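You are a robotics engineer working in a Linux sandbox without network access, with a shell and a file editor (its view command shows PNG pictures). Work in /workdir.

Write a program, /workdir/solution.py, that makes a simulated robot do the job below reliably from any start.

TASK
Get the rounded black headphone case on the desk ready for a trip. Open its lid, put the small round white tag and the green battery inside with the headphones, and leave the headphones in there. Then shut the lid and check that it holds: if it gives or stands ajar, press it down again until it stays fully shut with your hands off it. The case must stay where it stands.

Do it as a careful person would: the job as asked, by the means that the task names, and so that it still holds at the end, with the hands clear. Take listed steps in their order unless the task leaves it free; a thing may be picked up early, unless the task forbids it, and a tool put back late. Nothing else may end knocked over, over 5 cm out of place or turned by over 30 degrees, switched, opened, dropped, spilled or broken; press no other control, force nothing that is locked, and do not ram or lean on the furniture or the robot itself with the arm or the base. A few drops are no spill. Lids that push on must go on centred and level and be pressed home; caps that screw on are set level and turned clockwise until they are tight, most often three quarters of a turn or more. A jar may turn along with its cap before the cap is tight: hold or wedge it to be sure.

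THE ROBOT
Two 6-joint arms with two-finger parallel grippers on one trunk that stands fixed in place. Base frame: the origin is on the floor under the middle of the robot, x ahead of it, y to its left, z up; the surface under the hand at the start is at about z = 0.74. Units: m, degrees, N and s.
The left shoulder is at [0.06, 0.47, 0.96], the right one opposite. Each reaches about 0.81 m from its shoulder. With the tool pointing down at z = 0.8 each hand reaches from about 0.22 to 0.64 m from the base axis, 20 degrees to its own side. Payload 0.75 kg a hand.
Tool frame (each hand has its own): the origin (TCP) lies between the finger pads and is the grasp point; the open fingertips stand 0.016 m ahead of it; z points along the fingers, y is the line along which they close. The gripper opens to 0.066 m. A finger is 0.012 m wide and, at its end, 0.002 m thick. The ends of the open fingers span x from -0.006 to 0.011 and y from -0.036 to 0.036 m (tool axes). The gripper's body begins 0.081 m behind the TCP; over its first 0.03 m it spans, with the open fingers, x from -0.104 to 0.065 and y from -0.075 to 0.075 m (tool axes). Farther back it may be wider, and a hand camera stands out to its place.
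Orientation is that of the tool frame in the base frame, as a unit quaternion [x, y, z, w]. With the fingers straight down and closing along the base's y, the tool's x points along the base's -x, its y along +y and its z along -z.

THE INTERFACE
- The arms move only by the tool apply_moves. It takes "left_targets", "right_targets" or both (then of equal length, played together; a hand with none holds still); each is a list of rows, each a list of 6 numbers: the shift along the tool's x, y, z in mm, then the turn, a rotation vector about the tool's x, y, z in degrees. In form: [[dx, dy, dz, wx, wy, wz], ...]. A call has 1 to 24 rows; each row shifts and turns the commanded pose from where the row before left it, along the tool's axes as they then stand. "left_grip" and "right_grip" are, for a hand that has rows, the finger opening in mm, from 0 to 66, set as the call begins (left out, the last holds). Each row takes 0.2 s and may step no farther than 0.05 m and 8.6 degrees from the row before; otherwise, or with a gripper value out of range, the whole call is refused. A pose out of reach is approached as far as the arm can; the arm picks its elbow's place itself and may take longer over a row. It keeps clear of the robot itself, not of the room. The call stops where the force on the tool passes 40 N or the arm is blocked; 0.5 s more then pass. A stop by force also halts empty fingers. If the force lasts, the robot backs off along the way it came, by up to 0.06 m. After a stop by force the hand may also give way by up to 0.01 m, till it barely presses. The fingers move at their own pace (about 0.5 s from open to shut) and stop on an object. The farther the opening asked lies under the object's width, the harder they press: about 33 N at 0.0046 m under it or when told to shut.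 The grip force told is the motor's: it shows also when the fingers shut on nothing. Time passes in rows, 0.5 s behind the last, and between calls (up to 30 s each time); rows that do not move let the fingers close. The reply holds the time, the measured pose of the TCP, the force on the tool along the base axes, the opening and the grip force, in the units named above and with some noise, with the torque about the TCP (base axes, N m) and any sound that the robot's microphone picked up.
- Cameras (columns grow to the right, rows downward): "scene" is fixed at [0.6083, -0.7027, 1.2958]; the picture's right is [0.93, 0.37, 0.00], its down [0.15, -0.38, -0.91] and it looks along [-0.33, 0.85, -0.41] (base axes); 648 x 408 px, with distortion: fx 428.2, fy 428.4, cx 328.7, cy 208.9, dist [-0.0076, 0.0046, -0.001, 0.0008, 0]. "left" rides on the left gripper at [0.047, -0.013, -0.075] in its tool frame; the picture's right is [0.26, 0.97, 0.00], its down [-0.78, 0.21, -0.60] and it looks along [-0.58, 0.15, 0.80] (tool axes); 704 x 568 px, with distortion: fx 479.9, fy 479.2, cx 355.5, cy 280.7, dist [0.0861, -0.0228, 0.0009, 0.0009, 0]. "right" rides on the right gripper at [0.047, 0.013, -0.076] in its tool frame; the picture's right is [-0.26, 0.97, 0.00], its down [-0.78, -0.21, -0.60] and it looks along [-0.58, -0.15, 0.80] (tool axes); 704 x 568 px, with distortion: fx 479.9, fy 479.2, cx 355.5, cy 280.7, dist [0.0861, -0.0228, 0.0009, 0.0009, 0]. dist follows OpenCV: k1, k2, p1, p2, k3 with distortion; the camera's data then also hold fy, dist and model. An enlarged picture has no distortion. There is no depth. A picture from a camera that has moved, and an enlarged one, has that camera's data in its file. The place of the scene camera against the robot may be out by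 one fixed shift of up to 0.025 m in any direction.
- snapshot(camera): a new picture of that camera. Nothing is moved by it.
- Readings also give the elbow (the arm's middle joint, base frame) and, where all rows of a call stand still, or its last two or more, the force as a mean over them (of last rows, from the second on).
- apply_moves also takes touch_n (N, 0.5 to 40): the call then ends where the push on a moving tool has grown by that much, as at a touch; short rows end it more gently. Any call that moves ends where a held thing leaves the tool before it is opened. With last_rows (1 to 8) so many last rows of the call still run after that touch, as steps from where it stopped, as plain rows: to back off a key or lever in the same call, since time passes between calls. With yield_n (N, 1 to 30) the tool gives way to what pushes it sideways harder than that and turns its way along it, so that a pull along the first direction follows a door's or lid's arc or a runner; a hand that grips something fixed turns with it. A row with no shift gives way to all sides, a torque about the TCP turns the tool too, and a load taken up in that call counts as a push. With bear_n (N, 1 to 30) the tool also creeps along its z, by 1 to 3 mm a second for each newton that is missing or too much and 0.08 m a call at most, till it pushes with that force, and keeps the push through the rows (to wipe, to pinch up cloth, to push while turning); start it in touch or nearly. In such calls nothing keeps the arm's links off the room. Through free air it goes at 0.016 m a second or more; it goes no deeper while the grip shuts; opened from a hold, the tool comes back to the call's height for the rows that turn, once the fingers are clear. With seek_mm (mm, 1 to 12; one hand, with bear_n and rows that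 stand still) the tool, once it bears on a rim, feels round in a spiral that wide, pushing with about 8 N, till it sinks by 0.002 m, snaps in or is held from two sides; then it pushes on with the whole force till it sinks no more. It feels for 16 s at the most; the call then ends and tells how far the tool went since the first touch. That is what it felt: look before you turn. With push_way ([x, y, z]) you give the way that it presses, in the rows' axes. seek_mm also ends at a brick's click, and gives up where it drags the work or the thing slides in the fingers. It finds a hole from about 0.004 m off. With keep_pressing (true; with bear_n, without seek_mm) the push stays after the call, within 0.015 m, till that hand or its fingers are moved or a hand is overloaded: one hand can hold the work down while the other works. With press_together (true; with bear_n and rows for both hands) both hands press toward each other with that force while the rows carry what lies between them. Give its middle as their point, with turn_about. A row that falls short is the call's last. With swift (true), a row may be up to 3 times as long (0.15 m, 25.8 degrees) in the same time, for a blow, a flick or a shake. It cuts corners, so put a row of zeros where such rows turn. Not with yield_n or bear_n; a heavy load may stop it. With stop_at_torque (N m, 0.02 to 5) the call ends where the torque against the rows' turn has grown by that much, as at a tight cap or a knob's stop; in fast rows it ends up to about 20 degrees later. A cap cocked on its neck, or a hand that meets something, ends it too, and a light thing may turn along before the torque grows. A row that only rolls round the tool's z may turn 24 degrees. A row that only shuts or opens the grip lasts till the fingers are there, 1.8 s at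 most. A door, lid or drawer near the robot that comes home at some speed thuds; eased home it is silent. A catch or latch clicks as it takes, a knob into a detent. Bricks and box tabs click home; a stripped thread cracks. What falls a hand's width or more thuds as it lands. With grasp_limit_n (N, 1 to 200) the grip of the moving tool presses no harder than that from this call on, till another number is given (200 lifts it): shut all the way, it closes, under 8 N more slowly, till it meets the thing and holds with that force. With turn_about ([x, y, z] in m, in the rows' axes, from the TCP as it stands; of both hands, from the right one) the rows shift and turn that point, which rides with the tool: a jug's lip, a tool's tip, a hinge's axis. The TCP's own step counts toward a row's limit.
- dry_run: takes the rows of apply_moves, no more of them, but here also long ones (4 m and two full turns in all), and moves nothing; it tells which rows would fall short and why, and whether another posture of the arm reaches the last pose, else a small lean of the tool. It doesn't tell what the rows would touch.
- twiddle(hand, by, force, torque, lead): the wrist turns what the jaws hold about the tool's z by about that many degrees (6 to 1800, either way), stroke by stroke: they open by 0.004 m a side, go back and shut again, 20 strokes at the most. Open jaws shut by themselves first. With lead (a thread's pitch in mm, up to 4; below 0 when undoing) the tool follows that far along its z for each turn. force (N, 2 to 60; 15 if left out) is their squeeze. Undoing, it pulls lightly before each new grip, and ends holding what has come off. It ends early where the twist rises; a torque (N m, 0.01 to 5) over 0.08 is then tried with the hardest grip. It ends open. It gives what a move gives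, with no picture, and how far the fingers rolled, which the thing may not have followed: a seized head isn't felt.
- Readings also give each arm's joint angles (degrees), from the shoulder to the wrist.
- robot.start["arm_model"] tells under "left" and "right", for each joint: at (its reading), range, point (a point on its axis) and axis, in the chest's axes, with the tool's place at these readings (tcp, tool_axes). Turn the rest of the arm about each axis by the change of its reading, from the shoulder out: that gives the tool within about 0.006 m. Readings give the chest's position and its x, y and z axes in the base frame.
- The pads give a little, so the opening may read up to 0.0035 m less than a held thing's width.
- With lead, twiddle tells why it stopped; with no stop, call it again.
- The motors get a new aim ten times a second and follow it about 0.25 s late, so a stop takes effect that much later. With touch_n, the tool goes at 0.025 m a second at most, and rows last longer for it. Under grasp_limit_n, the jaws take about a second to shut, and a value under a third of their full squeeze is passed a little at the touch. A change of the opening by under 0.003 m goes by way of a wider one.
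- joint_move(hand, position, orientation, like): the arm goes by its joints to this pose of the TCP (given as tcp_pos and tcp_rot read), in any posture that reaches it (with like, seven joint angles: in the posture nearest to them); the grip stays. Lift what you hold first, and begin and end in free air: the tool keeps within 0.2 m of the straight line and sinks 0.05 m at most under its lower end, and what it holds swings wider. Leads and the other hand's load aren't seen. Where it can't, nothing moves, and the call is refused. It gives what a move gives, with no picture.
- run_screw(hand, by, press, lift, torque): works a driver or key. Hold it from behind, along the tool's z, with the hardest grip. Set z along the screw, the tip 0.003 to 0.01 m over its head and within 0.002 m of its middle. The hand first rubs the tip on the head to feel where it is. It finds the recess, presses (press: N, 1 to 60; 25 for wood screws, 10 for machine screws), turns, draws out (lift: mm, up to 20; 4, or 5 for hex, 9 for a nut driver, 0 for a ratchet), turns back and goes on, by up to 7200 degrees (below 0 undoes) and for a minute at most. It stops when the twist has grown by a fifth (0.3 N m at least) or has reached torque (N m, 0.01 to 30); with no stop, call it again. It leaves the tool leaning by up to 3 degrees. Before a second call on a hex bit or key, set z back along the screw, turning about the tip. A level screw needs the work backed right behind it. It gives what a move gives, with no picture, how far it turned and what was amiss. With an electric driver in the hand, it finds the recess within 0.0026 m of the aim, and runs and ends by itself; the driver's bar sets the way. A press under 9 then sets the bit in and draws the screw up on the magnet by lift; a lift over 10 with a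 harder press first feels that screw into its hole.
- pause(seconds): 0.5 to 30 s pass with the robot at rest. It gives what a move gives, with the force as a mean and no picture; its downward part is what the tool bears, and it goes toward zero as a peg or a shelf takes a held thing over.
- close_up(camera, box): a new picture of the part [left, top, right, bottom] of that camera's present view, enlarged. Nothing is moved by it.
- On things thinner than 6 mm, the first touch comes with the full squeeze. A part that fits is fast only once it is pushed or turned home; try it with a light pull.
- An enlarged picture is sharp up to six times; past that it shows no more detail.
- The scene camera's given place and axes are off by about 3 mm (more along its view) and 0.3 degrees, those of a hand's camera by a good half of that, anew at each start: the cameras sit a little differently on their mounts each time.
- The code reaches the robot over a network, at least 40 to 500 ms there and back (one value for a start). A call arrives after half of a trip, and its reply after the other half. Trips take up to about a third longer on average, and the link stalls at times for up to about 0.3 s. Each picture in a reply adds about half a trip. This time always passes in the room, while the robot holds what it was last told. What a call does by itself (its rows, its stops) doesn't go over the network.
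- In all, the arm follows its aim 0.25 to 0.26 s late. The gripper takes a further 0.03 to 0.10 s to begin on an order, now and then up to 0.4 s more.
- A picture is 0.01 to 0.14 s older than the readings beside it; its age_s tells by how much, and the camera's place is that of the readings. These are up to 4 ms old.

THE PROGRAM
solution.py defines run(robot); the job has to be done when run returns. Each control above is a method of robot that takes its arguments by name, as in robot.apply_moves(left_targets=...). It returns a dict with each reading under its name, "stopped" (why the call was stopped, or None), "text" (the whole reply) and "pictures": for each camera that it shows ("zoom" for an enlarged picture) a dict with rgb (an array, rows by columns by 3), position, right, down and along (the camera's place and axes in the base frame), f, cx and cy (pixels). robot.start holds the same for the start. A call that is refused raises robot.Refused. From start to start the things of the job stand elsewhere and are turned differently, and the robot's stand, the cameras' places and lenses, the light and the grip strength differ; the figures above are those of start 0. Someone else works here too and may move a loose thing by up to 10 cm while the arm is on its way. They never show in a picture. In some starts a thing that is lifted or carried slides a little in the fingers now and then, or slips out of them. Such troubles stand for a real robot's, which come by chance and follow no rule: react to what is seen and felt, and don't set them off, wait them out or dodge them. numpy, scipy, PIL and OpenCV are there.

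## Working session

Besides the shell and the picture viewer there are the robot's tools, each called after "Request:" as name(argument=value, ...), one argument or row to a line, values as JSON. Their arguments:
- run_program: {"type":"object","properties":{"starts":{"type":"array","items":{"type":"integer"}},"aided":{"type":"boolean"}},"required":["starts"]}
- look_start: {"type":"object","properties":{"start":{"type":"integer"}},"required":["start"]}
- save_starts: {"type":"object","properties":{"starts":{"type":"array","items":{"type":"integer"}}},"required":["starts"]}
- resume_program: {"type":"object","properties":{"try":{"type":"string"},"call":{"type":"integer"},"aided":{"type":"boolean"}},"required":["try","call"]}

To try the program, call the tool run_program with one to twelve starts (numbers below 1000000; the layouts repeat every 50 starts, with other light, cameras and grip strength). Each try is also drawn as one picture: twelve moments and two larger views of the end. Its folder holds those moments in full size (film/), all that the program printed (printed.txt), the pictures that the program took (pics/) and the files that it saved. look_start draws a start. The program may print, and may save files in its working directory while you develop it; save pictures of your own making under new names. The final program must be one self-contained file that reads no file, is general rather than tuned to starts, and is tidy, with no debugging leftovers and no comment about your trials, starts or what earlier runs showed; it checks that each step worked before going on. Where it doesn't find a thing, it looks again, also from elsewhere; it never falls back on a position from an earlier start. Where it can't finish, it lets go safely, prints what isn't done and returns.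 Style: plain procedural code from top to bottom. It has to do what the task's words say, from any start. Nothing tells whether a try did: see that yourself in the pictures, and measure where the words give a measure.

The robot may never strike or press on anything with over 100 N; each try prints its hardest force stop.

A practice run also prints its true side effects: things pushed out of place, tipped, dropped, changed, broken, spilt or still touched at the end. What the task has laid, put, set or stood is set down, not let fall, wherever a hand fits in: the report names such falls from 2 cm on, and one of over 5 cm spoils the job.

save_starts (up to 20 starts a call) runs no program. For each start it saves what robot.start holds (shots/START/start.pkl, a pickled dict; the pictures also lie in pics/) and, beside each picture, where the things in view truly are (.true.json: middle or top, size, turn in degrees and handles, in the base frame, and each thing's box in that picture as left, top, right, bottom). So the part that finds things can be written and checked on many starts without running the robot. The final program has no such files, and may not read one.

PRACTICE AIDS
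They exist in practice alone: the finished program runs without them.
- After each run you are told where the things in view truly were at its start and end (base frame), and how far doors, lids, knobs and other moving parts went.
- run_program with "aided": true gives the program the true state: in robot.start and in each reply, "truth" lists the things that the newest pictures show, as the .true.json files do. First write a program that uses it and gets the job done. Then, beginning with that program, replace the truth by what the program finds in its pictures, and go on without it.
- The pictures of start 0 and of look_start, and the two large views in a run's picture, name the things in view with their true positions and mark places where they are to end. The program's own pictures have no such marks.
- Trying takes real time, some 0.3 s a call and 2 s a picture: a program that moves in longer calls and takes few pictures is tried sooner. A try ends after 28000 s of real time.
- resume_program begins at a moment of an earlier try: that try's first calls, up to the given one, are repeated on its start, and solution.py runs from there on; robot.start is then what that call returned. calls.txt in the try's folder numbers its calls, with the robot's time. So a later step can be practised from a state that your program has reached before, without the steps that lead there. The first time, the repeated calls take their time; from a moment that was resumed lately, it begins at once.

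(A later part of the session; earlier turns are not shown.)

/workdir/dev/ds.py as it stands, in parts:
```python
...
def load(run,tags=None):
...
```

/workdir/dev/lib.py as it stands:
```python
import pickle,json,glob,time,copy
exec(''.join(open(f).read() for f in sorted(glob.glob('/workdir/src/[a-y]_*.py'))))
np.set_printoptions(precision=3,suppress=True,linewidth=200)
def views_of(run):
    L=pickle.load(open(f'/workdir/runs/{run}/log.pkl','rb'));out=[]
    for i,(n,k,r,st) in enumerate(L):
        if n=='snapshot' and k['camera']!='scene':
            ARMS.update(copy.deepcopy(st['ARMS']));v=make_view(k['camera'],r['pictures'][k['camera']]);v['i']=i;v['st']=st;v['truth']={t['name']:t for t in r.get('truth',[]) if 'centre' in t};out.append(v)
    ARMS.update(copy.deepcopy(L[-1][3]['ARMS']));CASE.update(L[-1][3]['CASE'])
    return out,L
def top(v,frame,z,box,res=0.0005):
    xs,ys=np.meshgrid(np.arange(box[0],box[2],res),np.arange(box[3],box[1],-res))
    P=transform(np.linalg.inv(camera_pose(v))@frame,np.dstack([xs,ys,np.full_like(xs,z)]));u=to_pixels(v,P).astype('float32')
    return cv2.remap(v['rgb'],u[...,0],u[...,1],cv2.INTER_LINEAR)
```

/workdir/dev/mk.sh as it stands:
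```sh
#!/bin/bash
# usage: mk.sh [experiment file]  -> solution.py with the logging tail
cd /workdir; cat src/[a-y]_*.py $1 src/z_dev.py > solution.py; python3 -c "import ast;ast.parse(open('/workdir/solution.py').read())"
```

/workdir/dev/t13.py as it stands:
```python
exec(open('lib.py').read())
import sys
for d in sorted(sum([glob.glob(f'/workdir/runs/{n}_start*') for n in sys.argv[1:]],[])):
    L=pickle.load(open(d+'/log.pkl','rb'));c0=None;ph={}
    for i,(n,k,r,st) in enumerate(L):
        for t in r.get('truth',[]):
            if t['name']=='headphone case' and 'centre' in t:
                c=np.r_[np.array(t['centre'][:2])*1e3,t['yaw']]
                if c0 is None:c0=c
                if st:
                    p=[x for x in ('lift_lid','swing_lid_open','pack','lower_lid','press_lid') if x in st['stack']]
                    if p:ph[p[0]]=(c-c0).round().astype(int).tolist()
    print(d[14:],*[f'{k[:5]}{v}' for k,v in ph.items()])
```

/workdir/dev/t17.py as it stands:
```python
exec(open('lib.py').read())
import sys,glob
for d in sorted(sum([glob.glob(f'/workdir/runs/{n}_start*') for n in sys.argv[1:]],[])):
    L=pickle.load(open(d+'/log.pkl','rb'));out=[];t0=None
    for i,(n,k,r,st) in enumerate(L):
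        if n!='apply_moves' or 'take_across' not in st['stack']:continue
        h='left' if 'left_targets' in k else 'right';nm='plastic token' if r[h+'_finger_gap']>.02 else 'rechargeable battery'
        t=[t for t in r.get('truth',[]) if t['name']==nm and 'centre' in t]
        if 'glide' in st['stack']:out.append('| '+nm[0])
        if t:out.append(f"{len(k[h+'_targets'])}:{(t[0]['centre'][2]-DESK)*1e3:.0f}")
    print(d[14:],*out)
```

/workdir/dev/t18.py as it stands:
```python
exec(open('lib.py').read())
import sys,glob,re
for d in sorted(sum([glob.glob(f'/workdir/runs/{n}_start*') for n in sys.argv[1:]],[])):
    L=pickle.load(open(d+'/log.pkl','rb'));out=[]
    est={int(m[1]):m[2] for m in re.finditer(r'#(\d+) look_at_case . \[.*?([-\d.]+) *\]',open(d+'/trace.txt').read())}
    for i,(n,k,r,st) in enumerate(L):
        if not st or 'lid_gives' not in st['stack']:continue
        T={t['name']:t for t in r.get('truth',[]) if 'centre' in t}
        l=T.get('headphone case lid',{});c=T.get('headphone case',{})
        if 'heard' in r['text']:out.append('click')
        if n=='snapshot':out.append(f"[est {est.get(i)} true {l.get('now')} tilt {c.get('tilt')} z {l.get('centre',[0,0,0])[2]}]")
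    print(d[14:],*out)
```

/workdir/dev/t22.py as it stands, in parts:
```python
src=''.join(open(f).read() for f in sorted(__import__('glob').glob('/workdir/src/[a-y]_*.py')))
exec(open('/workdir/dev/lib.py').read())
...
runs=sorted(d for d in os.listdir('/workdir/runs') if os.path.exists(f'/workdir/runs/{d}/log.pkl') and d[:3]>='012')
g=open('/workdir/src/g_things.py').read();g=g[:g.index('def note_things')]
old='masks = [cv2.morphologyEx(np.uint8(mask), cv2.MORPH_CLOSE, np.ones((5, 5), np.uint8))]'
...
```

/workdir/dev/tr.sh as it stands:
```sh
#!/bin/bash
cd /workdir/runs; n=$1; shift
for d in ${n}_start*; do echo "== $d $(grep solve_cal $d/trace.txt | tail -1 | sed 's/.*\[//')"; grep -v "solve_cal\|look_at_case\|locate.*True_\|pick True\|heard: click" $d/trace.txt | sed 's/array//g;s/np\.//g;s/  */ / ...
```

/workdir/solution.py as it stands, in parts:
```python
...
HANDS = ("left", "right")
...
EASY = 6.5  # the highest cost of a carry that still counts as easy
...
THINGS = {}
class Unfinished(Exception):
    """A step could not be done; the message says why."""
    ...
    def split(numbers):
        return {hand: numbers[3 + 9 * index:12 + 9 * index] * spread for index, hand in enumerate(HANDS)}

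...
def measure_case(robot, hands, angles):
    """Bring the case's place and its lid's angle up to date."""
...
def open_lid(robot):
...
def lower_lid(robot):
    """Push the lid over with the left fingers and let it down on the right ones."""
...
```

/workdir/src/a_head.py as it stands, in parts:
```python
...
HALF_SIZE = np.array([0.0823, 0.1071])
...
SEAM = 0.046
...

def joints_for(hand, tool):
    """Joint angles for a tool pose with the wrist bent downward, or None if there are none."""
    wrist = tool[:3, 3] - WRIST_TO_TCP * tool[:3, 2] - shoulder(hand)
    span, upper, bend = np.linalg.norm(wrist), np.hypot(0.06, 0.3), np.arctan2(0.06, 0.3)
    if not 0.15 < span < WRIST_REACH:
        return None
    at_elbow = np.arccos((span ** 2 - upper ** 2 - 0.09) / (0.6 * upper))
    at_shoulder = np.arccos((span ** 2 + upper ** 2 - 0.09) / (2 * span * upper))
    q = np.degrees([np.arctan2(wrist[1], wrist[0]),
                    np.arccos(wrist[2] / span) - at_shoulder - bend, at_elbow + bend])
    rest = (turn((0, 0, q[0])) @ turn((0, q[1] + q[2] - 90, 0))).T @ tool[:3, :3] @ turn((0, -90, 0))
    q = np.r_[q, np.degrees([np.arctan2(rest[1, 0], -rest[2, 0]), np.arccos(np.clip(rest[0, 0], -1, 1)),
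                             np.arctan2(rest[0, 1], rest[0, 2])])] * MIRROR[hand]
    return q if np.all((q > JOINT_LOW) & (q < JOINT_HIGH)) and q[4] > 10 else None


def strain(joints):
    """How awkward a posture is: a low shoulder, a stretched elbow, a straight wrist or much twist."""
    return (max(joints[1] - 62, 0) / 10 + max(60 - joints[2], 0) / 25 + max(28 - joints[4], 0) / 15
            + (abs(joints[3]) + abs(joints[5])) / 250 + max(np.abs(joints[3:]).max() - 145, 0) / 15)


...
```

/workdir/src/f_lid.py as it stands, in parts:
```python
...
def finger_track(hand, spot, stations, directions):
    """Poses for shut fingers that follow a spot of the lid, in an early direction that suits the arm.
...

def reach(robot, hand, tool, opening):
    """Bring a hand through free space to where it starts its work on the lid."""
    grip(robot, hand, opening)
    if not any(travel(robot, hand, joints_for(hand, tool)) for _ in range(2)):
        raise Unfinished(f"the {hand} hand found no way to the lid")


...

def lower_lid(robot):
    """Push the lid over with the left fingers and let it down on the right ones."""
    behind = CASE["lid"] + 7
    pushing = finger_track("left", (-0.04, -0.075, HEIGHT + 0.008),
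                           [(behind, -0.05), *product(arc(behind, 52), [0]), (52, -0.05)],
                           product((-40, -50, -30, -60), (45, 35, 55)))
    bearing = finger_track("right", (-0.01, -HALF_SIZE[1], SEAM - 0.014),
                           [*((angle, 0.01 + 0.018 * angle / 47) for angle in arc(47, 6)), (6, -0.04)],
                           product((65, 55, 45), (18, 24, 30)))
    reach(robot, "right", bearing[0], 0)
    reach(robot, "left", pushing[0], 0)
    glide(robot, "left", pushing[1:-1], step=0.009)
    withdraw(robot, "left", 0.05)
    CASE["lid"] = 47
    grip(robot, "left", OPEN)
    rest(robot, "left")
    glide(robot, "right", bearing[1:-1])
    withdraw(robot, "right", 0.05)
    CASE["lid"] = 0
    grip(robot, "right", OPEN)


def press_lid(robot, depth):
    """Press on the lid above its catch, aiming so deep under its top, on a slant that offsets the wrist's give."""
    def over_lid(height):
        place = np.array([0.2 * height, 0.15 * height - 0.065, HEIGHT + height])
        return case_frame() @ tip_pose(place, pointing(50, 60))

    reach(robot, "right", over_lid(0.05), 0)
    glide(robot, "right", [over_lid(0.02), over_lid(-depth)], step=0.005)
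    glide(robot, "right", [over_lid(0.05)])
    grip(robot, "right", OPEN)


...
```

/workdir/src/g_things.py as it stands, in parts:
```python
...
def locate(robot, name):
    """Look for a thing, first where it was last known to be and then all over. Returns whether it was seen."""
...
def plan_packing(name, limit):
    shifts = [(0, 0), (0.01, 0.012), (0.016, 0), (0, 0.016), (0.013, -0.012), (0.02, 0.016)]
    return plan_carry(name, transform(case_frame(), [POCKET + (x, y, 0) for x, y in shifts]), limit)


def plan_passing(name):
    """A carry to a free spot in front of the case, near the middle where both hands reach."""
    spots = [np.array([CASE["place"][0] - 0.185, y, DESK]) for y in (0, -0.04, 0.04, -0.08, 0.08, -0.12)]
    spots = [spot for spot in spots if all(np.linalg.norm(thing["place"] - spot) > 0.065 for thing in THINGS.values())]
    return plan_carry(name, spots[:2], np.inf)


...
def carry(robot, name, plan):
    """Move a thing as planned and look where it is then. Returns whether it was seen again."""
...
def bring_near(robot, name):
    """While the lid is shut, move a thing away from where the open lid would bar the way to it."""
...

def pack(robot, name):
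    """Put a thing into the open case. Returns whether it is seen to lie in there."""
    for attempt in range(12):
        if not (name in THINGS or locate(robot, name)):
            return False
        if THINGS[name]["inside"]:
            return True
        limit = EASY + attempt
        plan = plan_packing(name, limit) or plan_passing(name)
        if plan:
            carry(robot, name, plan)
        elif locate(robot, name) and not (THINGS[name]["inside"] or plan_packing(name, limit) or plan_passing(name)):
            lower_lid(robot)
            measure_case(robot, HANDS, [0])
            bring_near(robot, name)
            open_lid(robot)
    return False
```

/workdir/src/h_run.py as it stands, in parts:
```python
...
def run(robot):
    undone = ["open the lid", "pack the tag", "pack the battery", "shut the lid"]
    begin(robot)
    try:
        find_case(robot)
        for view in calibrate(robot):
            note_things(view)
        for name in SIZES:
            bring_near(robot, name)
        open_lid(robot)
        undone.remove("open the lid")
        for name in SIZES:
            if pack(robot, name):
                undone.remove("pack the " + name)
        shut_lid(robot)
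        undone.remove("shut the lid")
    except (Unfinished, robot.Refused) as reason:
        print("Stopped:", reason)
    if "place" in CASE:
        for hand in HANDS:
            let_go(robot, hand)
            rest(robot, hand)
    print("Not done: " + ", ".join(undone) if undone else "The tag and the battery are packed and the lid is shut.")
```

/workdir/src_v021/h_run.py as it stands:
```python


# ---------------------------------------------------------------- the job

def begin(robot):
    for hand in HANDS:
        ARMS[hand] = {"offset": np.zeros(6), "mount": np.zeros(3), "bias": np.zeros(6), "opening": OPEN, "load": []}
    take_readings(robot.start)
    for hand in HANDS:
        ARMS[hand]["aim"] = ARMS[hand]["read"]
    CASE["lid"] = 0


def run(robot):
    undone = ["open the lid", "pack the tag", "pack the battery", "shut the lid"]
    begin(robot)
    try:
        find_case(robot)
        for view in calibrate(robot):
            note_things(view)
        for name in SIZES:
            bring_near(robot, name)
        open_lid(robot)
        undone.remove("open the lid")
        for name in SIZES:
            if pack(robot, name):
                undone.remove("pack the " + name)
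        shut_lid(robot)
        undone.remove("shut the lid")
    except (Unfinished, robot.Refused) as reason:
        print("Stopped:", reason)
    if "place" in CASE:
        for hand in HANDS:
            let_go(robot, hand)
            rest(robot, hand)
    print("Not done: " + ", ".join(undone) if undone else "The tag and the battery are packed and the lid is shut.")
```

```bash
cd /workdir; dev/mk.sh; cd dev; python3 - <<'E'
import pickle
R=pickle.load(open('/tmp/things.pkl','rb'))
import collections
last=collections.defaultdict(list)
for r in R:
    if r['c'] is not None and r['ins'] and 'locate' in r['stack']: last[r['run']].append((r['i'],bool(r['res'])))
print([(k,v) for k,v in last.items() if not v[0][1]])
E
python3 t13.py 025; python3 t17.py 025; python3 t18.py 025
```

```text
[]
025_start25 lift_[-2, 1, 0] swing[0, 4, -2] pack[0, 4, -2] lower[0, 3, -2] press[5, 5, 1]
025_start28 lift_[-4, -2, -2] swing[-1, 0, -4] pack[-2, 0, -4] lower[-2, -2, -5] press[-2, -1, -5]
025_start52 lift_[-1, 1, 0] swing[0, 2, -1] pack[0, 2, -1] lower[0, 1, -1] press[0, 1, -1]
025_start53 lift_[-3, -2, 0] swing[-1, 0, -1] pack[-1, 0, -1] lower[-2, -2, -2] press[-1, -2, -2]
025_start54 lift_[-2, 0, 0] swing[1, 1, -2] pack[-1, 3, -2] lower[-2, -1, -4] press[-2, -1, -4]
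025_start64 lift_[-3, -2, 0] swing[-1, 0, -1] pack[-1, 0, -1] lower[-2, -1, -2] press[-1, -1, -2]
025_start69 lift_[-1, -1, 0] swing[2, -1, -1] pack[2, -1, -1] lower[1, -3, -2] press[1, -3, -2]
025_start79 lift_[1, -1, 1] swing[5, -1, 0] pack[3, -3, 0] lower[2, -7, -2] press[2, -7, -2]
025_start25 | p 8:53 8:57 6:41 | r 8:69 24:83 6:54
025_start28 | p 8:61 24:46 7:37 | p 8:59 6:65 6:43 | r 8:70 24:82 12:81 6:53
025_start52 | p 8:56 8:59 8:47 | r 8:65 10:76 6:60
025_start53 | p 8:64 22:40 | p 8:61 3:61 6:45
025_start54 | r 8:62 17:64 7:45 | p 7:63 7:72 6:42 | r 8:63 24:73 14:69 6:52
025_start64 | p 8:64 10:39 | p 8:63 3:62 6:43 | r 8:71 5:81 6:52
025_start69 | p 8:61 22:37 | p 8:58 7:63 6:47 | r 8:68 24:64 6:75 6:60
025_start79 | p 7:61 8:68 6:51 | r 8:66 19:77 6:50
025_start25 [est 2.7 true 2.8 tilt 0 z 0.821] [est 2.2 true 2.4 tilt 0 z 0.82] [est 1. true 0.8 tilt 3 z 0.821]
025_start28 [est 0.5 true 0.5 tilt 1 z 0.819]
025_start52 [est 0.9 true 0.6 tilt 3 z 0.821]
025_start53 [est 0.7 true 0.6 tilt 3 z 0.82]
025_start54 [est 0.5 true 0.6 tilt 3 z 0.821]
025_start64 [est 1. true 0.6 tilt 3 z 0.821]
025_start69 [est 0.8 true 0.7 tilt 3 z 0.821]
025_start79 [est 0.8 true 0.7 tilt 2 z 0.82]
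```

Request:
run_program(
  starts=[53,55,56,57,58,59,60,61],
  aided=true,
)

```text
start 53: the program ran to its end; ended at 447 s after 200 calls; force stops 0; side effects: none; picture: runs/026_start53/film.png
truly, at the start (base frame, m): headphone case lid middle [0.511, 0.02, 0.816], turned to -0.0 degrees (shut 0.0, open 115.0); plastic token middle [0.447, 0.228, 0.742], turned -140.0 degrees; rechargeable battery middle [0.289, -0.082, 0.747], turned -47.0 degrees; laptop enter key middle [0.475, 0.337, 0.751], slid to -0.0 (shut 0.0, open 0.001); laptop lid middle [0.44, 0.455, 0.805], turned to 24.4 degrees (shut 0.0, open 130.0); headphone case middle [0.51, 0.02, 0.763], turned 0.0 degrees; curved monitor middle [0.715, 0.08, 1.043], turned to 0.0 degrees (shut -3.0, open 14.0); laptop trackpad middle [0.362, 0.45, 0.751], slid to -0.0 (shut 0.0, open 0.001)
truly, at the end (base frame, m): headphone case lid middle [0.513, 0.02, 0.816], turned to -0.0 degrees (shut 0.0, open 115.0); drum volume knob middle [0.332, -0.486, 0.804], turned to 180.0 degrees (shut 0.0, open 270.0); drum power switch middle [0.321, -0.519, 0.797], slid to 0.0 (shut 0.0, open 0.016); laptop lid middle [0.44, 0.455, 0.805], turned to 24.4 degrees (shut 0.0, open 130.0); left mouse button middle [0.429, -0.402, 0.768], slid to -0.0 (shut 0.0, open 0.001); drum accent knob middle [0.425, -0.486, 0.804], turned to 90.0 degrees (shut 0.0, open 270.0); computer mouse middle [0.402, -0.416, 0.76], turned -89.0 degrees; kick tune knob middle [0.379, -0.522, 0.8], turned to 135.0 degrees (shut 0.0, open 270.0); laptop trackpad middle [0.362, 0.45, 0.751], slid to -0.0 (shut 0.0, open 0.001); mouse wheel middle [0.434, -0.415, 0.763], turned to -0.0 degrees (shut 0.0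, open 360.0); right mouse button middle [0.43, -0.432, 0.767], slid to -0.0 (shut 0.0, open 0.001); drum reverb knob middle [0.463, -0.488, 0.804], turned to 90.0 degrees (shut 0.0, open 270.0); kick decay knob middle [0.378, -0.548, 0.798], turned to 150.0 degrees (shut 0.0, open 270.0); drum voice button middle [0.311, -0.563, 0.791], slid to -0.0 (shut 0.0, open 0.002); drum mute button middle [0.339, -0.564, 0.791], slid to -0.0 (shut 0.0, open 0.002); laptop enter key middle [0.475, 0.337, 0.751], slid to -0.0 (shut 0.0, open 0.001)
truly, parts that move: headphone case lid turns from 0 (shut) to 115 (open) degrees: -0 at the start, -0 to 115 on the way, -0 at the end; laptop enter key slides from 0 (shut) to 1 (open) mm: -0 at the start, -0 to -0 on the way, -0 at the end; laptop lid turns from 0 (shut) to 130 (open) degrees: 24.4 at the start, 24.4 to 24.4 on the way, 24.4 at the end; curved monitor turns from -3 (shut) to 14 (open) degrees: 0 at the start, 0 to 0 on the way, 0 at the end; laptop trackpad slides from 0 (shut) to 1 (open) mm: -0 at the start, -0 to -0 on the way, -0 at the end; laptop space bar slides from 0 (shut) to 1 (open) mm: -0 at the start, -0 to -0 on the way, -0 at the end; laptop power key slides from 0 (shut) to 1 (open) mm: -0 at the start, -0 to -0 on the way, -0 at the end; interface line knob turns from 0 (shut) to 270 (open) degrees: 100 at the start, 100 to 100 on the way, 100 at the end
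The tag and the battery are packed and the lid is shut.

start 55: the program ran to its end; ended at 440 s after 209 calls; force stops 0; side effects: none; picture: runs/026_start55/film.png
truly, at the start (base frame, m): headphone case lid middle [0.511, -0.031, 0.816], turned to -0.0 degrees (shut 0.0, open 115.0); plastic token middle [0.35, 0.175, 0.742], turned -125.0 degrees; rechargeable battery middle [0.31, 0.024, 0.747], turned 86.0 degrees; headphone case middle [0.51, -0.03, 0.763], turned 0.0 degrees; laptop enter key middle [0.475, 0.287, 0.751], slid to -0.0 (shut 0.0, open 0.001)
truly, at the end (base frame, m): headphone case lid middle [0.514, -0.029, 0.816], turned to -0.0 degrees (shut 0.0, open 115.0); laptop lid middle [0.44, 0.405, 0.805], turned to 24.4 degrees (shut 0.0, open 130.0); laptop trackpad middle [0.362, 0.4, 0.751], slid to -0.0 (shut 0.0, open 0.001); drum volume knob middle [0.331, -0.536, 0.804], turned to 180.0 degrees (shut 0.0, open 270.0); left mouse button middle [0.429, -0.452, 0.768], slid to -0.0 (shut 0.0, open 0.001); laptop middle [0.428, 0.404, 0.746], turned 8.0 degrees; computer mouse middle [0.402, -0.466, 0.76], turned -89.0 degrees; drum power switch middle [0.321, -0.569, 0.797], slid to 0.0 (shut 0.0, open 0.016); laptop enter key middle [0.475, 0.287, 0.751], slid to -0.0 (shut 0.0, open 0.001); mouse wheel middle [0.434, -0.466, 0.763], turned to -0.0 degrees (shut 0.0, open 360.0); right mouse button middle [0.43, -0.482, 0.767], slid to -0.0 (shut 0.0, open 0.001); drum voice button middle [0.311, -0.613, 0.791], slid to -0.0 (shut 0.0, open 0.002); drum mute button middle [0.339, -0.615, 0.791], slid to -0.0 (shut 0.0, open 0.002); drum delay knob middle [0.5, -0.541, 0.804], turned to 90.0 degrees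 (shut 0.0, open 270.0); kick pan knob middle [0.376, -0.623, 0.796], turned to 135.0 degrees (shut 0.0, open 270.0); mouse pad middle [0.47, -0.504, 0.741], turned -93.0 degrees
truly, parts that move: headphone case lid turns from 0 (shut) to 115 (open) degrees: -0 at the start, -0 to 115 on the way, -0 at the end; laptop enter key slides from 0 (shut) to 1 (open) mm: -0 at the start, -0 to -0 on the way, -0 at the end; laptop lid turns from 0 (shut) to 130 (open) degrees: 24.4 at the start, 24.4 to 24.4 on the way, 24.4 at the end; laptop trackpad slides from 0 (shut) to 1 (open) mm: -0 at the start, -0 to -0 on the way, -0 at the end; curved monitor turns from -3 (shut) to 14 (open) degrees: 0 at the start, 0 to 0 on the way, 0 at the end; left mouse button slides from 0 (shut) to 1 (open) mm: -0 at the start, -0 to -0 on the way, -0 at the end; monitor input button slides from 0 (shut) to 2 (open) mm: -0 at the start, -0 to -0 on the way, -0 at the end; laptop power key slides from 0 (shut) to 1 (open) mm: -0 at the start, -0 to -0 on the way, -0 at the end
The tag and the battery are packed and the lid is shut.

start 56: the program ran to its end; ended at 483 s after 201 calls; force stops 0; side effects: none; picture: runs/026_start56/film.png
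truly, at the start (base frame, m): headphone case lid middle [0.561, -0.031, 0.816], turned to -0.0 degrees (shut 0.0, open 115.0); plastic token middle [0.334, 0.082, 0.742], turned -147.0 degrees; rechargeable battery middle [0.397, 0.007, 0.747], turned -55.0 degrees; laptop lid middle [0.49, 0.405, 0.805], turned to 24.4 degrees (shut 0.0, open 130.0); laptop enter key middle [0.525, 0.287, 0.751], slid to -0.0 (shut 0.0, open 0.001); laptop trackpad middle [0.412, 0.4, 0.751], slid to -0.0 (shut 0.0, open 0.001)
truly, at the end (base frame, m): headphone case lid middle [0.566, -0.031, 0.816], turned to -0.0 degrees (shut 0.0, open 115.0); laptop trackpad middle [0.412, 0.4, 0.751], slid to -0.0 (shut 0.0, open 0.001); laptop lid middle [0.49, 0.405, 0.805], turned to 24.4 degrees (shut 0.0, open 130.0); drum volume knob middle [0.381, -0.536, 0.804], turned to 180.0 degrees (shut 0.0, open 270.0); drum power switch middle [0.371, -0.569, 0.797], slid to 0.0 (shut 0.0, open 0.016); computer mouse middle [0.452, -0.466, 0.76], turned -89.0 degrees; left mouse button middle [0.479, -0.452, 0.768], slid to -0.0 (shut 0.0, open 0.001); laptop middle [0.478, 0.404, 0.746], turned 8.0 degrees; mouse wheel middle [0.484, -0.466, 0.763], turned to -0.0 degrees (shut 0.0, open 360.0); right mouse button middle [0.48, -0.482, 0.767], slid to -0.0 (shut 0.0, open 0.001); laptop enter key middle [0.525, 0.287, 0.751], slid to -0.0 (shut 0.0, open 0.001); drum voice button middle [0.361, -0.613, 0.791], slid to -0.0 (shut 0.0, open 0.002); drum reverb knob middle [0.513, -0.538, 0.804], turned to 90.0 degrees (shut 0.0, open 270.0); drum mute button middle [0.389, -0.615, 0.791], slid to -0.0 (shut 0.0, open 0.002); drum load button middle [0.359, -0.641, 0.788], slid to -0.0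 (shut 0.0, open 0.002); drum fill button middle [0.387, -0.642, 0.788], slid to -0.0 (shut 0.0, open 0.002)
truly, parts that move: headphone case lid turns from 0 (shut) to 115 (open) degrees: -0 at the start, -0 to 115 on the way, -0 at the end; laptop lid turns from 0 (shut) to 130 (open) degrees: 24.4 at the start, 24.4 to 24.4 on the way, 24.4 at the end; laptop enter key slides from 0 (shut) to 1 (open) mm: -0 at the start, -0 to -0 on the way, -0 at the end; laptop trackpad slides from 0 (shut) to 1 (open) mm: -0 at the start, -0 to -0 on the way, -0 at the end; curved monitor turns from -3 (shut) to 14 (open) degrees: 0 at the start, 0 to 0 on the way, 0 at the end; laptop power key slides from 0 (shut) to 1 (open) mm: -0 at the start, -0 to -0 on the way, -0 at the end; laptop space bar slides from 0 (shut) to 1 (open) mm: -0 at the start, -0 to -0 on the way, -0 at the end; left mouse button slides from 0 (shut) to 1 (open) mm: -0 at the start, -0 to -0 on the way, -0 at the end
The tag and the battery are packed and the lid is shut.

start 57: the program ran to its end; ended at 374 s after 200 calls; force stops 0; side effects: none; picture: runs/026_start57/film.png
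truly, at the start (base frame, m): headphone case lid middle [0.511, -0.081, 0.816], turned to -0.0 degrees (shut 0.0, open 115.0); plastic token middle [0.345, -0.038, 0.742], turned 116.0 degrees; rechargeable battery middle [0.349, -0.1, 0.747], turned -89.0 degrees; laptop enter key middle [0.475, 0.237, 0.751], slid to -0.0 (shut 0.0, open 0.001); headphone case middle [0.51, -0.08, 0.763], turned 0.0 degrees; curved monitor middle [0.715, -0.021, 1.043], turned to 0.0 degrees (shut -3.0, open 14.0); laptop lid middle [0.44, 0.355, 0.805], turned to 24.4 degrees (shut 0.0, open 130.0)
truly, at the end (base frame, m): headphone case lid middle [0.512, -0.08, 0.816], turned to -0.0 degrees (shut 0.0, open 115.0); laptop lid middle [0.44, 0.355, 0.805], turned to 24.4 degrees (shut 0.0, open 130.0); laptop trackpad middle [0.362, 0.35, 0.751], slid to -0.0 (shut 0.0, open 0.001); laptop middle [0.428, 0.354, 0.746], turned 8.0 degrees; drum volume knob middle [0.331, -0.586, 0.804], turned to 180.0 degrees (shut 0.0, open 270.0); left mouse button middle [0.429, -0.502, 0.768], slid to -0.0 (shut 0.0, open 0.001); laptop enter key middle [0.475, 0.237, 0.751], slid to -0.0 (shut 0.0, open 0.001); computer mouse middle [0.402, -0.516, 0.76], turned -89.0 degrees; drum swing knob middle [0.387, -0.583, 0.804], turned to 90.0 degrees (shut 0.0, open 270.0); kick tune knob middle [0.379, -0.622, 0.8], turned to 135.0 degrees (shut 0.0, open 270.0); drum reverb knob middle [0.463, -0.588, 0.804], turned to 90.0 degrees (shut 0.0, open 270.0); kick decay knob middle [0.377, -0.648, 0.798], turned to 150.0 degrees (shut 0.0, open 270.0)
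truly, parts that move: headphone case lid turns from 0 (shut) to 115 (open) degrees: -0 at the start, -0 to 115 on the way, -0 at the end; laptop enter key slides from 0 (shut) to 1 (open) mm: -0 at the start, -0 to -0 on the way, -0 at the end; curved monitor turns from -3 (shut) to 14 (open) degrees: 0 at the start, 0 to 0 on the way, 0 at the end; laptop lid turns from 0 (shut) to 130 (open) degrees: 24.4 at the start, 24.4 to 24.4 on the way, 24.4 at the end; laptop trackpad slides from 0 (shut) to 1 (open) mm: -0 at the start, -0 to -0 on the way, -0 at the end; left mouse button slides from 0 (shut) to 1 (open) mm: -0 at the start, -0 to -0 on the way, -0 at the end; mouse wheel turns from 0 (shut) to 360 (open) degrees: -0 at the start, -0 to -0 on the way, -0 at the end; laptop power key slides from 0 (shut) to 1 (open) mm: -0 at the start, -0 to -0 on the way, -0 at the end
The tag and the battery are packed and the lid is shut.

start 58: the program ran to its end; ended at 420 s after 201 calls; force stops 0; side effects: none; picture: runs/026_start58/film.png
truly, at the start (base frame, m): headphone case lid middle [0.561, -0.081, 0.816], turned to -0.0 degrees (shut 0.0, open 115.0); plastic token middle [0.331, 0.053, 0.742], turned 22.0 degrees; rechargeable battery middle [0.343, -0.148, 0.747], turned 89.0 degrees
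truly, at the end (base frame, m): headphone case lid middle [0.564, -0.08, 0.816], turned to -0.0 degrees (shut 0.0, open 115.0); laptop trackpad middle [0.412, 0.35, 0.751], slid to -0.0 (shut 0.0, open 0.001); laptop lid middle [0.49, 0.355, 0.805], turned to 24.4 degrees (shut 0.0, open 130.0); laptop middle [0.478, 0.354, 0.746], turned 8.0 degrees; drum volume knob middle [0.381, -0.586, 0.804], turned to 180.0 degrees (shut 0.0, open 270.0); left mouse button middle [0.479, -0.502, 0.768], slid to -0.0 (shut 0.0, open 0.001); computer mouse middle [0.452, -0.516, 0.76], turned -89.0 degrees; laptop enter key middle [0.525, 0.237, 0.751], slid to -0.0 (shut 0.0, open 0.001); drum power switch middle [0.371, -0.619, 0.797], slid to 0.0 (shut 0.0, open 0.016); mouse wheel middle [0.484, -0.516, 0.763], turned to -0.0 degrees (shut 0.0, open 360.0); right mouse button middle [0.479, -0.532, 0.767], slid to -0.0 (shut 0.0, open 0.001)
truly, parts that move: headphone case lid turns from 0 (shut) to 115 (open) degrees: -0 at the start, -0 to 115 on the way, -0 at the end; laptop trackpad slides from 0 (shut) to 1 (open) mm: -0 at the start, -0 to -0 on the way, -0 at the end; laptop lid turns from 0 (shut) to 130 (open) degrees: 24.4 at the start, 24.4 to 24.4 on the way, 24.4 at the end; laptop enter key slides from 0 (shut) to 1 (open) mm: -0 at the start, -0 to -0 on the way, -0 at the end; curved monitor turns from -3 (shut) to 14 (open) degrees: 0 at the start, 0 to 0 on the way, 0 at the end; monitor input button slides from 0 (shut) to 2 (open) mm: -0 at the start, -0 to -0 on the way, -0 at the end; laptop space bar slides from 0 (shut) to 1 (open) mm: -0 at the start, -0 to -0 on the way, -0 at the end; left mouse button slides from 0 (shut) to 1 (open) mm: -0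 at the start, -0 to -0 on the way, -0 at the end
The tag and the battery are packed and the lid is shut.

start 59: the program ran to its end; ended at 349 s after 176 calls; force stops 0; side effects: none; picture: runs/026_start59/film.png
truly, at the start (base frame, m): headphone case lid middle [0.511, -0.081, 0.816], turned to -0.0 degrees (shut 0.0, open 115.0); plastic token middle [0.337, -0.04, 0.742], turned -83.0 degrees; rechargeable battery middle [0.301, -0.136, 0.747], turned 175.0 degrees; left mouse button middle [0.429, -0.502, 0.768], slid to -0.0 (shut 0.0, open 0.001); laptop enter key middle [0.475, 0.237, 0.751], slid to -0.0 (shut 0.0, open 0.001); headphone case middle [0.51, -0.08, 0.763], turned 0.0 degrees; laptop lid middle [0.44, 0.355, 0.805], turned to 24.4 degrees (shut 0.0, open 130.0); mouse wheel middle [0.434, -0.516, 0.763], turned to -0.0 degrees (shut 0.0, open 360.0); computer mouse middle [0.402, -0.516, 0.76], turned -89.0 degrees; drum volume knob middle [0.331, -0.586, 0.804], turned to 180.0 degrees (shut 0.0, open 270.0); drum swing knob middle [0.387, -0.583, 0.804], turned to 90.0 degrees (shut 0.0, open 270.0); right mouse button middle [0.429, -0.532, 0.767], slid to -0.0 (shut 0.0, open 0.001); curved monitor middle [0.715, -0.021, 1.043], turned to 0.0 degrees (shut -3.0, open 14.0)
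truly, at the end (base frame, m): headphone case lid middle [0.512, -0.077, 0.816], turned to -0.0 degrees (shut 0.0, open 115.0); laptop lid middle [0.44, 0.355, 0.805], turned to 24.4 degrees (shut 0.0, open 130.0); laptop trackpad middle [0.362, 0.35, 0.751], slid to -0.0 (shut 0.0, open 0.001); laptop space bar middle [0.43, 0.354, 0.751], slid to -0.0 (shut 0.0, open 0.001); laptop middle [0.428, 0.354, 0.746], turned 8.0 degrees; laptop enter key middle [0.475, 0.237, 0.751], slid to -0.0 (shut 0.0, open 0.001); drum volume knob middle [0.331, -0.586, 0.804], turned to 180.0 degrees (shut 0.0, open 270.0); computer mouse middle [0.402, -0.516, 0.76], turned -89.0 degrees; drum swing knob middle [0.387, -0.583, 0.804], turned to 90.0 degrees (shut 0.0, open 270.0); kick tune knob middle [0.379, -0.622, 0.8], turned to 135.0 degrees (shut 0.0, open 270.0); kick decay knob middle [0.377, -0.648, 0.798], turned to 150.0 degrees (shut 0.0, open 270.0)
truly, parts that move: headphone case lid turns from 0 (shut) to 115 (open) degrees: -0 at the start, -0 to 115 on the way, -0 at the end; left mouse button slides from 0 (shut) to 1 (open) mm: -0 at the start, -0 to -0 on the way, -0 at the end; laptop enter key slides from 0 (shut) to 1 (open) mm: -0 at the start, -0 to -0 on the way, -0 at the end; laptop lid turns from 0 (shut) to 130 (open) degrees: 24.4 at the start, 24.4 to 24.4 on the way, 24.4 at the end; mouse wheel turns from 0 (shut) to 360 (open) degrees: -0 at the start, -0 to -0 on the way, -0 at the end; drum volume knob turns from 0 (shut) to 270 (open) degrees: 180 at the start, 180 to 180 on the way, 180 at the end; drum swing knob turns from 0 (shut) to 270 (open) degrees: 90 at the start, 90 to 90 on the way, 90 at the end; right mouse button slides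 from 0 (shut) to 1 (open) mm: -0 at the start, -0 to -0 on the way, -0 at the end
The tag and the battery are packed and the lid is shut.

start 60: the program ran to its end; ended at 351 s after 177 calls; force stops 0; side effects: none; picture: runs/026_start60/film.png
truly, at the start (base frame, m): headphone case lid middle [0.511, -0.03, 0.816], turned to -0.0 degrees (shut 0.0, open 115.0); plastic token middle [0.317, 0.073, 0.742], turned 5.0 degrees; rechargeable battery middle [0.277, -0.055, 0.747], turned 49.0 degrees; headphone case middle [0.51, -0.03, 0.763], turned 0.0 degrees; curved monitor middle [0.715, 0.03, 1.043], turned to 0.0 degrees (shut -3.0, open 14.0)
truly, at the end (base frame, m): headphone case lid middle [0.512, -0.029, 0.816], turned to -0.0 degrees (shut 0.0, open 115.0); laptop lid middle [0.44, 0.405, 0.805], turned to 24.4 degrees (shut 0.0, open 130.0); laptop trackpad middle [0.362, 0.4, 0.751], slid to -0.0 (shut 0.0, open 0.001); drum volume knob middle [0.332, -0.536, 0.804], turned to 180.0 degrees (shut 0.0, open 270.0); drum swing knob middle [0.387, -0.533, 0.804], turned to 90.0 degrees (shut 0.0, open 270.0); left mouse button middle [0.429, -0.452, 0.768], slid to -0.0 (shut 0.0, open 0.001); laptop middle [0.428, 0.404, 0.746], turned 8.0 degrees; computer mouse middle [0.402, -0.466, 0.76], turned -89.0 degrees; drum power switch middle [0.321, -0.569, 0.797], slid to 0.0 (shut 0.0, open 0.016); laptop enter key middle [0.475, 0.287, 0.751], slid to -0.0 (shut 0.0, open 0.001); mouse wheel middle [0.434, -0.465, 0.763], turned to -0.0 degrees (shut 0.0, open 360.0); right mouse button middle [0.43, -0.482, 0.767], slid to -0.0 (shut 0.0, open 0.001); kick tune knob middle [0.379, -0.572, 0.8], turned to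 135.0 degrees (shut 0.0, open 270.0); kick decay knob middle [0.378, -0.598, 0.798], turned to 150.0 degrees (shut 0.0, open 270.0); drum mute button middle [0.339, -0.614, 0.791], slid to -0.0 (shut 0.0, open 0.002); kick pan knob middle [0.376, -0.623, 0.796], turned to 135.0 degrees (shut 0.0, open 270.0)
truly, parts that move: headphone case lid turns from 0 (shut) to 115 (open) degrees: -0 at the start, -0 to 115 on the way, -0 at the end; curved monitor turns from -3 (shut) to 14 (open) degrees: 0 at the start, 0 to 0 on the way, 0 at the end; laptop lid turns from 0 (shut) to 130 (open) degrees: 24.4 at the start, 24.4 to 24.4 on the way, 24.4 at the end; laptop trackpad slides from 0 (shut) to 1 (open) mm: -0 at the start, -0 to -0 on the way, -0 at the end; laptop enter key slides from 0 (shut) to 1 (open) mm: -0 at the start, -0 to -0 on the way, -0 at the end; left mouse button slides from 0 (shut) to 1 (open) mm: -0 at the start, -0 to -0 on the way, -0 at the end; mouse wheel turns from 0 (shut) to 360 (open) degrees: -0 at the start, -0 to -0 on the way, -0 at the end; laptop power key slides from 0 (shut) to 1 (open) mm: -0 at the start, -0 to -0 on the way, -0 at the end
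The tag and the battery are packed and the lid is shut.

start 61: the program ran to its end; ended at 344 s after 179 calls; force stops 0; side effects: none; picture: runs/026_start61/film.png
truly, at the start (base frame, m): headphone case lid middle [0.511, 0.019, 0.816], turned to -0.0 degrees (shut 0.0, open 115.0); plastic token middle [0.378, 0.019, 0.742], turned 20.0 degrees; rechargeable battery middle [0.309, -0.158, 0.747], turned -150.0 degrees; headphone case middle [0.51, 0.02, 0.763], turned 0.0 degrees
truly, at the end (base frame, m): headphone case lid middle [0.513, 0.025, 0.816], turned to -0.0 degrees (shut 0.0, open 115.0); drum volume knob middle [0.331, -0.486, 0.804], turned to 180.0 degrees (shut 0.0, open 270.0); laptop lid middle [0.44, 0.455, 0.805], turned to 24.4 degrees (shut 0.0, open 130.0); drum power switch middle [0.321, -0.519, 0.797], slid to 0.0 (shut 0.0, open 0.016); left mouse button middle [0.429, -0.402, 0.768], slid to -0.0 (shut 0.0, open 0.001); laptop trackpad middle [0.362, 0.45, 0.751], slid to -0.0 (shut 0.0, open 0.001); computer mouse middle [0.402, -0.416, 0.76], turned -89.0 degrees; kick tune knob middle [0.379, -0.522, 0.8], turned to 135.0 degrees (shut 0.0, open 270.0); mouse wheel middle [0.434, -0.416, 0.763], turned to -0.0 degrees (shut 0.0, open 360.0); right mouse button middle [0.43, -0.432, 0.767], slid to -0.0 (shut 0.0, open 0.001); drum reverb knob middle [0.463, -0.488, 0.804], turned to 90.0 degrees (shut 0.0, open 270.0); kick decay knob middle [0.377, -0.548, 0.798], turned to 150.0 degrees (shut 0.0, open 270.0); drum voice button middle [0.311, -0.563, 0.791], slid to -0.0 (shut 0.0, open 0.002); laptop enter key middle [0.475, 0.337, 0.751], slid to -0.0 (shut 0.0, open 0.001); drum mute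 button middle [0.339, -0.565, 0.791], slid to -0.0 (shut 0.0, open 0.002); laptop middle [0.428, 0.454, 0.746], turned 8.0 degrees
truly, parts that move: headphone case lid turns from 0 (shut) to 115 (open) degrees: -0 at the start, -0 to 115 on the way, -0 at the end; laptop lid turns from 0 (shut) to 130 (open) degrees: 24.4 at the start, 24.4 to 24.4 on the way, 24.4 at the end; laptop trackpad slides from 0 (shut) to 1 (open) mm: -0 at the start, -0 to -0 on the way, -0 at the end; laptop enter key slides from 0 (shut) to 1 (open) mm: -0 at the start, -0 to -0 on the way, -0 at the end; curved monitor turns from -3 (shut) to 14 (open) degrees: 0 at the start, 0 to 0 on the way, 0 at the end; left mouse button slides from 0 (shut) to 1 (open) mm: -0 at the start, -0 to -0 on the way, -0 at the end; laptop power key slides from 0 (shut) to 1 (open) mm: -0 at the start, -0 to -0 on the way, -0 at the end; laptop space bar slides from 0 (shut) to 1 (open) mm: -0 at the start, -0 to -0 on the way, -0 at the end
The tag and the battery are packed and the lid is shut.
```

```bash
cd /workdir; dev/tr.sh 026 | sed 's/f \[[^]]*\];//g' | cut -c1-900; cd dev; python3 t13.py 026; python3 t17.py 026; python3 t18.py 026
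```

```text
== 026_start53 507.4  20.7   0.2]
#32 P tag None;#32 P tag [-64 209] left 12>12 to [-184 -23];g249 z2.1;g343 z1.8;#58 locate tag [-184, -21], False;#58 carry [-184, -21], False;#58 P tag [-184 -21] left 12>12 to [ 1 23];#58 P bat [-224 -107] left 12>12 to [ 2 23];#87 P tag [-183 -19] left 12>12 to [ 1 23];g253 z2.5;g341 z6.8;#116 carry [-4, 27], True_;#116 P bat [-223 -105] left 26>26 to [ 5 22];g125 z3.7;g204 z13.5;g354 z10.9;#154 carry [ 3, 17], True_;
== 026_start55 515.  -20.6   0.6]
#32 P tag None;#32 P tag [-163 205] left 12>12 to [-183 22];g255 z0.4;g347 z-0.8;#61 locate tag [-186, 20], False;#61 carry [-186, 20], False;#61 P tag [-186 20] right 12>30 to [10 40];#61 P bat [-198 61] right 12>32 to [ 3 28];#95 P tag [-187 19] right 12>30 to [11 39];g258 z0.7;g35 z5.9;#133 carry [ 7, 34], True_;#133 P bat [-199 61] right 12>30 to [ 2 29];g129 z0.4;g217 z9.8;g357 z6.4;#163 carry [-15, 24], True_;
== 026_start56 559.8 -39.6  -1. ]
#32 P tag [-224 116] right 24>33 to [ 1 29];#32 P bat [-164 38] right 12>32 to [ 4 29];#69 P tag [-223 119] right 24>33 to [ 3 29];g252 z0.0;g344 z6.0;#102 carry [-1, 24], True_;#102 P bat [-164 41] right 12>30 to [ 4 29];g126 z0.3;g219 z14.4;g354 z7.4;#133 carry [ 0, 21], True_;
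== 026_start57 506.2 -87.7  -0.8]
#32 P tag [-165 43] right 12>12 to [ 0 27];#32 P bat [-164 -18] right 12>12 to [ 3 27];#70 P tag [-164 41] right 12>12 to [ 1 27];f None;#87 pick False 0.0451;#95 locate tag [-220, -2], False_;#95 carry [-220, -2], False_;#95 P tag [-220 -2] right 12>12 to [ 1 27];g255 z0.5;g353 z3.3;#121 carry [-4, 24], True_;#121 P bat [-162 -20] right 12>12 to [ 3 27];g13 z1.3;g22 z8.3;g357 z14.9;#153 carry [-5, 21], True_;
== 026_start58 565.  -79.5   0.3]
#40 locate tag [-228, 134], False;#40 P tag [-228 134] right 24>24 to [ 3 27];#52 locate bat [-214, -67], False;#52 P bat [-214 -67] right 12>32 to [ 4 28];#87 P tag [-227 135] right 24>24 to [ 4 27];g253 z0.8;g344 z5.8;#122 carry [-5, 21], True_;#122 P bat [-213 -67] right 12>22 to [ 3 28];g125 z0.6;g207 z14.7;g356 z11.3;#156 carry [ 4, 31], True_;
== 026_start59 500.5 -84.9  -0.4]
#32 P tag [-173 41] right 12>12 to [ 0 27];#32 P bat [-211 -53] right 12>12 to [ 1 28];#65 P tag [-172 39] right 12>12 to [ 1 27];g254 z1.5;g343 z4.8;#98 carry [-1, 21], True_;#98 P bat [-210 -55] right 12>12 to [ 3 27];g126 z1.8;g217 z9.8;g356 z11.7;#131 carry [-2, 24], True_;
== 026_start60 506.8 -32.8  -0.2]
#32 P tag [-193 104] right 24>33 to [11 41];#32 P bat [-231 -26] right 24>24 to [ 5 28];#71 P tag [-193 104] right 24>33 to [11 41];g254 z1.1;g337 z5.1;#101 carry [ 4, 34], True_;#101 P bat [-232 -26] right 24>24 to [ 5 28];g129 z0.7;g221 z9.9;g36 z9.9;#131 carry [-4, 27], True_;
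== 026_start61 509.1   9.8  -0.7]
#32 P tag [-132 1] left 12>12 to [ 2 23];#32 P bat [-203 -173] right 12>31 to [ 2 29];#67 P tag [-129 0] left 12>12 to [ 2 23];g251 z-0.3;g343 z4.5;#98 carry [-3, 27], True_;#98 P bat [-200 -173] right 12>30 to [ 2 29];g125 z0.7;g206 z8.9;g355 z6.3;#131 carry [-9, 22], True_;
026_start53 lift_[-2, -1, 0] swing[-1, -1, 0] pack[-1, -1, 0] lower[-2, -2, 0] press[-1, -1, 0]
026_start55 lift_[-1, -1, 0] swing[1, 0, -1] pack[0, 0, -1] lower[-1, -1, -2] press[0, 0, -2]
026_start56 lift_[-2, -2, -1] swing[0, -3, -2] pack[0, -3, -2] lower[-1, -4, -3] press[2, -3, -2]
026_start57 lift_[-3, 0, 0] swing[-1, 1, -1] pack[-2, 1, -1] lower[-3, -1, -2] press[-2, 0, -2]
026_start58 lift_[-2, -1, 0] swing[-1, 1, -1] pack[0, -1, -1] lower[0, -1, -1] press[1, -1, -1]
026_start59 lift_[-2, 1, 0] swing[-1, 2, -2] pack[-1, 2, -2] lower[-1, 2, -2] press[0, 2, -1]
026_start60 lift_[-1, 0, 0] swing[0, -1, 0] pack[-2, 0, -1] lower[-2, 0, -1] press[-2, 0, -1]
026_start61 lift_[-4, 0, 0] swing[-2, 0, -1] pack[-2, 0, -1] lower[-2, -1, -1] press[-2, 0, -1]
026_start53 | p 7:61 22:37 | p 7:58 3:58 6:41 | r 8:62 24:72 19:70 5:53
026_start55 | p 8:66 11:39 | p 8:59 7:61 6:47 | r 8:63 11:77 6:62
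026_start56 | p 8:54 8:60 6:44 | r 8:65 12:78 6:63
026_start57 | p 8:63 24:59 9:62 6:47 | r 8:70 5:81 6:53
026_start58 | p 8:58 6:60 6:43 | r 8:70 7:82 6:55
026_start59 | p 8:57 6:64 6:39 | r 8:69 24:74 4:75 6:50
026_start60 | p 8:56 7:60 6:42 | r 8:69 24:76 17:78 6:51
026_start61 | p 8:60 4:60 6:46 | r 8:69 23:82 6:56
026_start53 [est 0.9 true 0.7 tilt 3 z 0.821]
026_start55 [est 0.9 true 0.7 tilt 2 z 0.82]
026_start56 [est 2.9 true 3.3 tilt 0 z 0.822] [est 0.7 true 0.7 tilt 2 z 0.82]
026_start57 [est 0.8 true 0.7 tilt 2 z 0.82]
026_start58 [est 0.8 true 0.6 tilt 1 z 0.819]
026_start59 [est 0.6 true 0.6 tilt 2 z 0.82]
026_start60 [est 0.6 true 0.6 tilt 2 z 0.82]
026_start61 [est 0.6 true 0.4 tilt 0 z 0.816]
```

```bash
cd /workdir; cp -r src src_v026; python3 - <<'E'
p='src/g_things.py';s=open(p).read()
a=s.index('def pack(robot, name):')
s=s[:a]+'''def pack(robot, name):
    """Put a thing into the open case, until it is seen to lie in there."""
    for attempt in range(12):
        if not (name in THINGS or locate(robot, name)):
            raise Unfinished(f"the {name} was not found")
        if THINGS[name]["inside"]:
            return
        limit = EASY + attempt
        plan = plan_packing(name, limit) or plan_passing(name)
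        if plan:
            carry(robot, name, plan)
        elif locate(robot, name) and not (THINGS[name]["inside"] or plan_packing(name, limit) or plan_passing(name)):
            lower_lid(robot)  # the open lid bars the way to it
            measure_case(robot, HANDS, [0])
            bring_near(robot, name)
            open_lid(robot)
    raise Unfinished(f"the {name} could not be put into the case")
'''
open(p,'w').write(s)
p='src/h_run.py';s=open(p).read()
s=s.replace('''            if pack(robot, name):
                undone.remove("pack the " + name)
''','''            pack(robot, name)
            undone.remove("pack the " + name)
''')
open(p,'w').write(s)
E
cat > dev/final.sh <<'E'
#!/bin/bash
cd /workdir; python3 - <<'P'
import glob,re,ast
s=''.join(open(f).read() for f in sorted(glob.glob('src/[a-y]_*.py')))
s=re.sub(r'\n+(# -{20,} [^\n]*)\n+',r'\n\n\n\1\n\n',s).rstrip()+'\n'
open('solution.py','w').write(s)
t=ast.parse(s);names=[n.id for n in ast.walk(t) if isinstance(n,ast.Name) and isinstance(n.ctx,ast.Load)]
defs=[n.name for n in t.body if isinstance(n,(ast.FunctionDef,ast.ClassDef))]+[x.id for n in t.body if isinstance(n,ast.Assign) for x in n.targets]+[a.asname or a.name for n in t.body if isinstance(n,(ast.Import,ast.ImportFrom)) for a in n.names]
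print('unused',[d for d in defs if d not in names],'lines',s.count('\n'),'long',[i+1 for i,l in enumerate(s.split('\n')) if len(l)>120])
for f in ast.walk(t):
    if isinstance(f,ast.FunctionDef):
        loads={n.id for n in ast.walk(f) if isinstance(n,ast.Name) and isinstance(n.ctx,ast.Load)}
        st={n.id for n in ast.walk(f) if isinstance(n,ast.Name) and isinstance(n.ctx,ast.Store)}|{a.arg for a in f.args.args}
        if st-loads-{'_'}:print(f.name,'unused local',st-loads-{'_'})
        if st&set(defs):print(f.name,'shadows',st&set(defs))
P
E
chmod +x dev/final.sh; dev/final.sh; python3 -m pyflakes solution.py 2>&1 | head -3
```

```text
unused ['run'] lines 1265 long []
joints_for shadows {'rest'}
find_edges shadows {'reach'}
search_case shadows {'reach'}
fit_case shadows {'reach'}
rough_sighting shadows {'reach'}
measure_mount shadows {'reach'}
lower_lid shadows {'bearing'}
python3.13: No module named pyflakes
```

```bash
cd /workdir; python3 - <<'E'
import re
p='src/a_head.py';s=open(p).read()
a=s.index('def joints_for');b=s.index('def strain')
s=s[:a]+re.sub(r'\brest\b','bent',s[a:b])+s[b:];open(p,'w').write(s)
p='src/f_lid.py';s=open(p).read()
s=s.replace('def reach(robot','def approach(robot').replace('    reach(robot','    approach(robot')
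a=s.index('def lower_lid');b=s.index('def press_lid')
s=s[:a]+s[a:b].replace('    bearing = finger_track("right", (-0.01, -HALF_SIZE[1], SEAM - 0.014),\n                           [*(','    catching = finger_track("right", (-0.01, -HALF_SIZE[1], SEAM - 0.014),\n                            [*(').replace('\n                           product((65, 55, 45)','\n                            product((65, 55, 45)').replace('bearing[','catching[')+s[b:]
open(p,'w').write(s)
E
dev/final.sh; sed -n '/^def joints_for/,/^def strain/p;/^def lower_lid/,/^def press_lid/p' solution.py; dev/mk.sh
```

```text
unused ['run'] lines 1265 long []
def joints_for(hand, tool):
    """Joint angles for a tool pose with the wrist bent downward, or None if there are none."""
    wrist = tool[:3, 3] - WRIST_TO_TCP * tool[:3, 2] - shoulder(hand)
    span, upper, bend = np.linalg.norm(wrist), np.hypot(0.06, 0.3), np.arctan2(0.06, 0.3)
    if not 0.15 < span < WRIST_REACH:
        return None
    at_elbow = np.arccos((span ** 2 - upper ** 2 - 0.09) / (0.6 * upper))
    at_shoulder = np.arccos((span ** 2 + upper ** 2 - 0.09) / (2 * span * upper))
    q = np.degrees([np.arctan2(wrist[1], wrist[0]),
                    np.arccos(wrist[2] / span) - at_shoulder - bend, at_elbow + bend])
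    bent = (turn((0, 0, q[0])) @ turn((0, q[1] + q[2] - 90, 0))).T @ tool[:3, :3] @ turn((0, -90, 0))
    q = np.r_[q, np.degrees([np.arctan2(bent[1, 0], -bent[2, 0]), np.arccos(np.clip(bent[0, 0], -1, 1)),
                             np.arctan2(bent[0, 1], bent[0, 2])])] * MIRROR[hand]
    return q if np.all((q > JOINT_LOW) & (q < JOINT_HIGH)) and q[4] > 10 else None


def strain(joints):
def lower_lid(robot):
    """Push the lid over with the left fingers and let it down on the right ones."""
    behind = CASE["lid"] + 7
    pushing = finger_track("left", (-0.04, -0.075, HEIGHT + 0.008),
                           [(behind, -0.05), *product(arc(behind, 52), [0]), (52, -0.05)],
                           product((-40, -50, -30, -60), (45, 35, 55)))
    catching = finger_track("right", (-0.01, -HALF_SIZE[1], SEAM - 0.014),
                            [*((angle, 0.01 + 0.018 * angle / 47) for angle in arc(47, 6)), (6, -0.04)],
                            product((65, 55, 45), (18, 24, 30)))
    approach(robot, "right", catching[0], 0)
    approach(robot, "left", pushing[0], 0)
    glide(robot, "left", pushing[1:-1], step=0.009)
    withdraw(robot, "left", 0.05)
    CASE["lid"] = 47
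    grip(robot, "left", OPEN)
    rest(robot, "left")
    glide(robot, "right", catching[1:-1])
    withdraw(robot, "right", 0.05)
    CASE["lid"] = 0
    grip(robot, "right", OPEN)


def press_lid(robot, depth):
```

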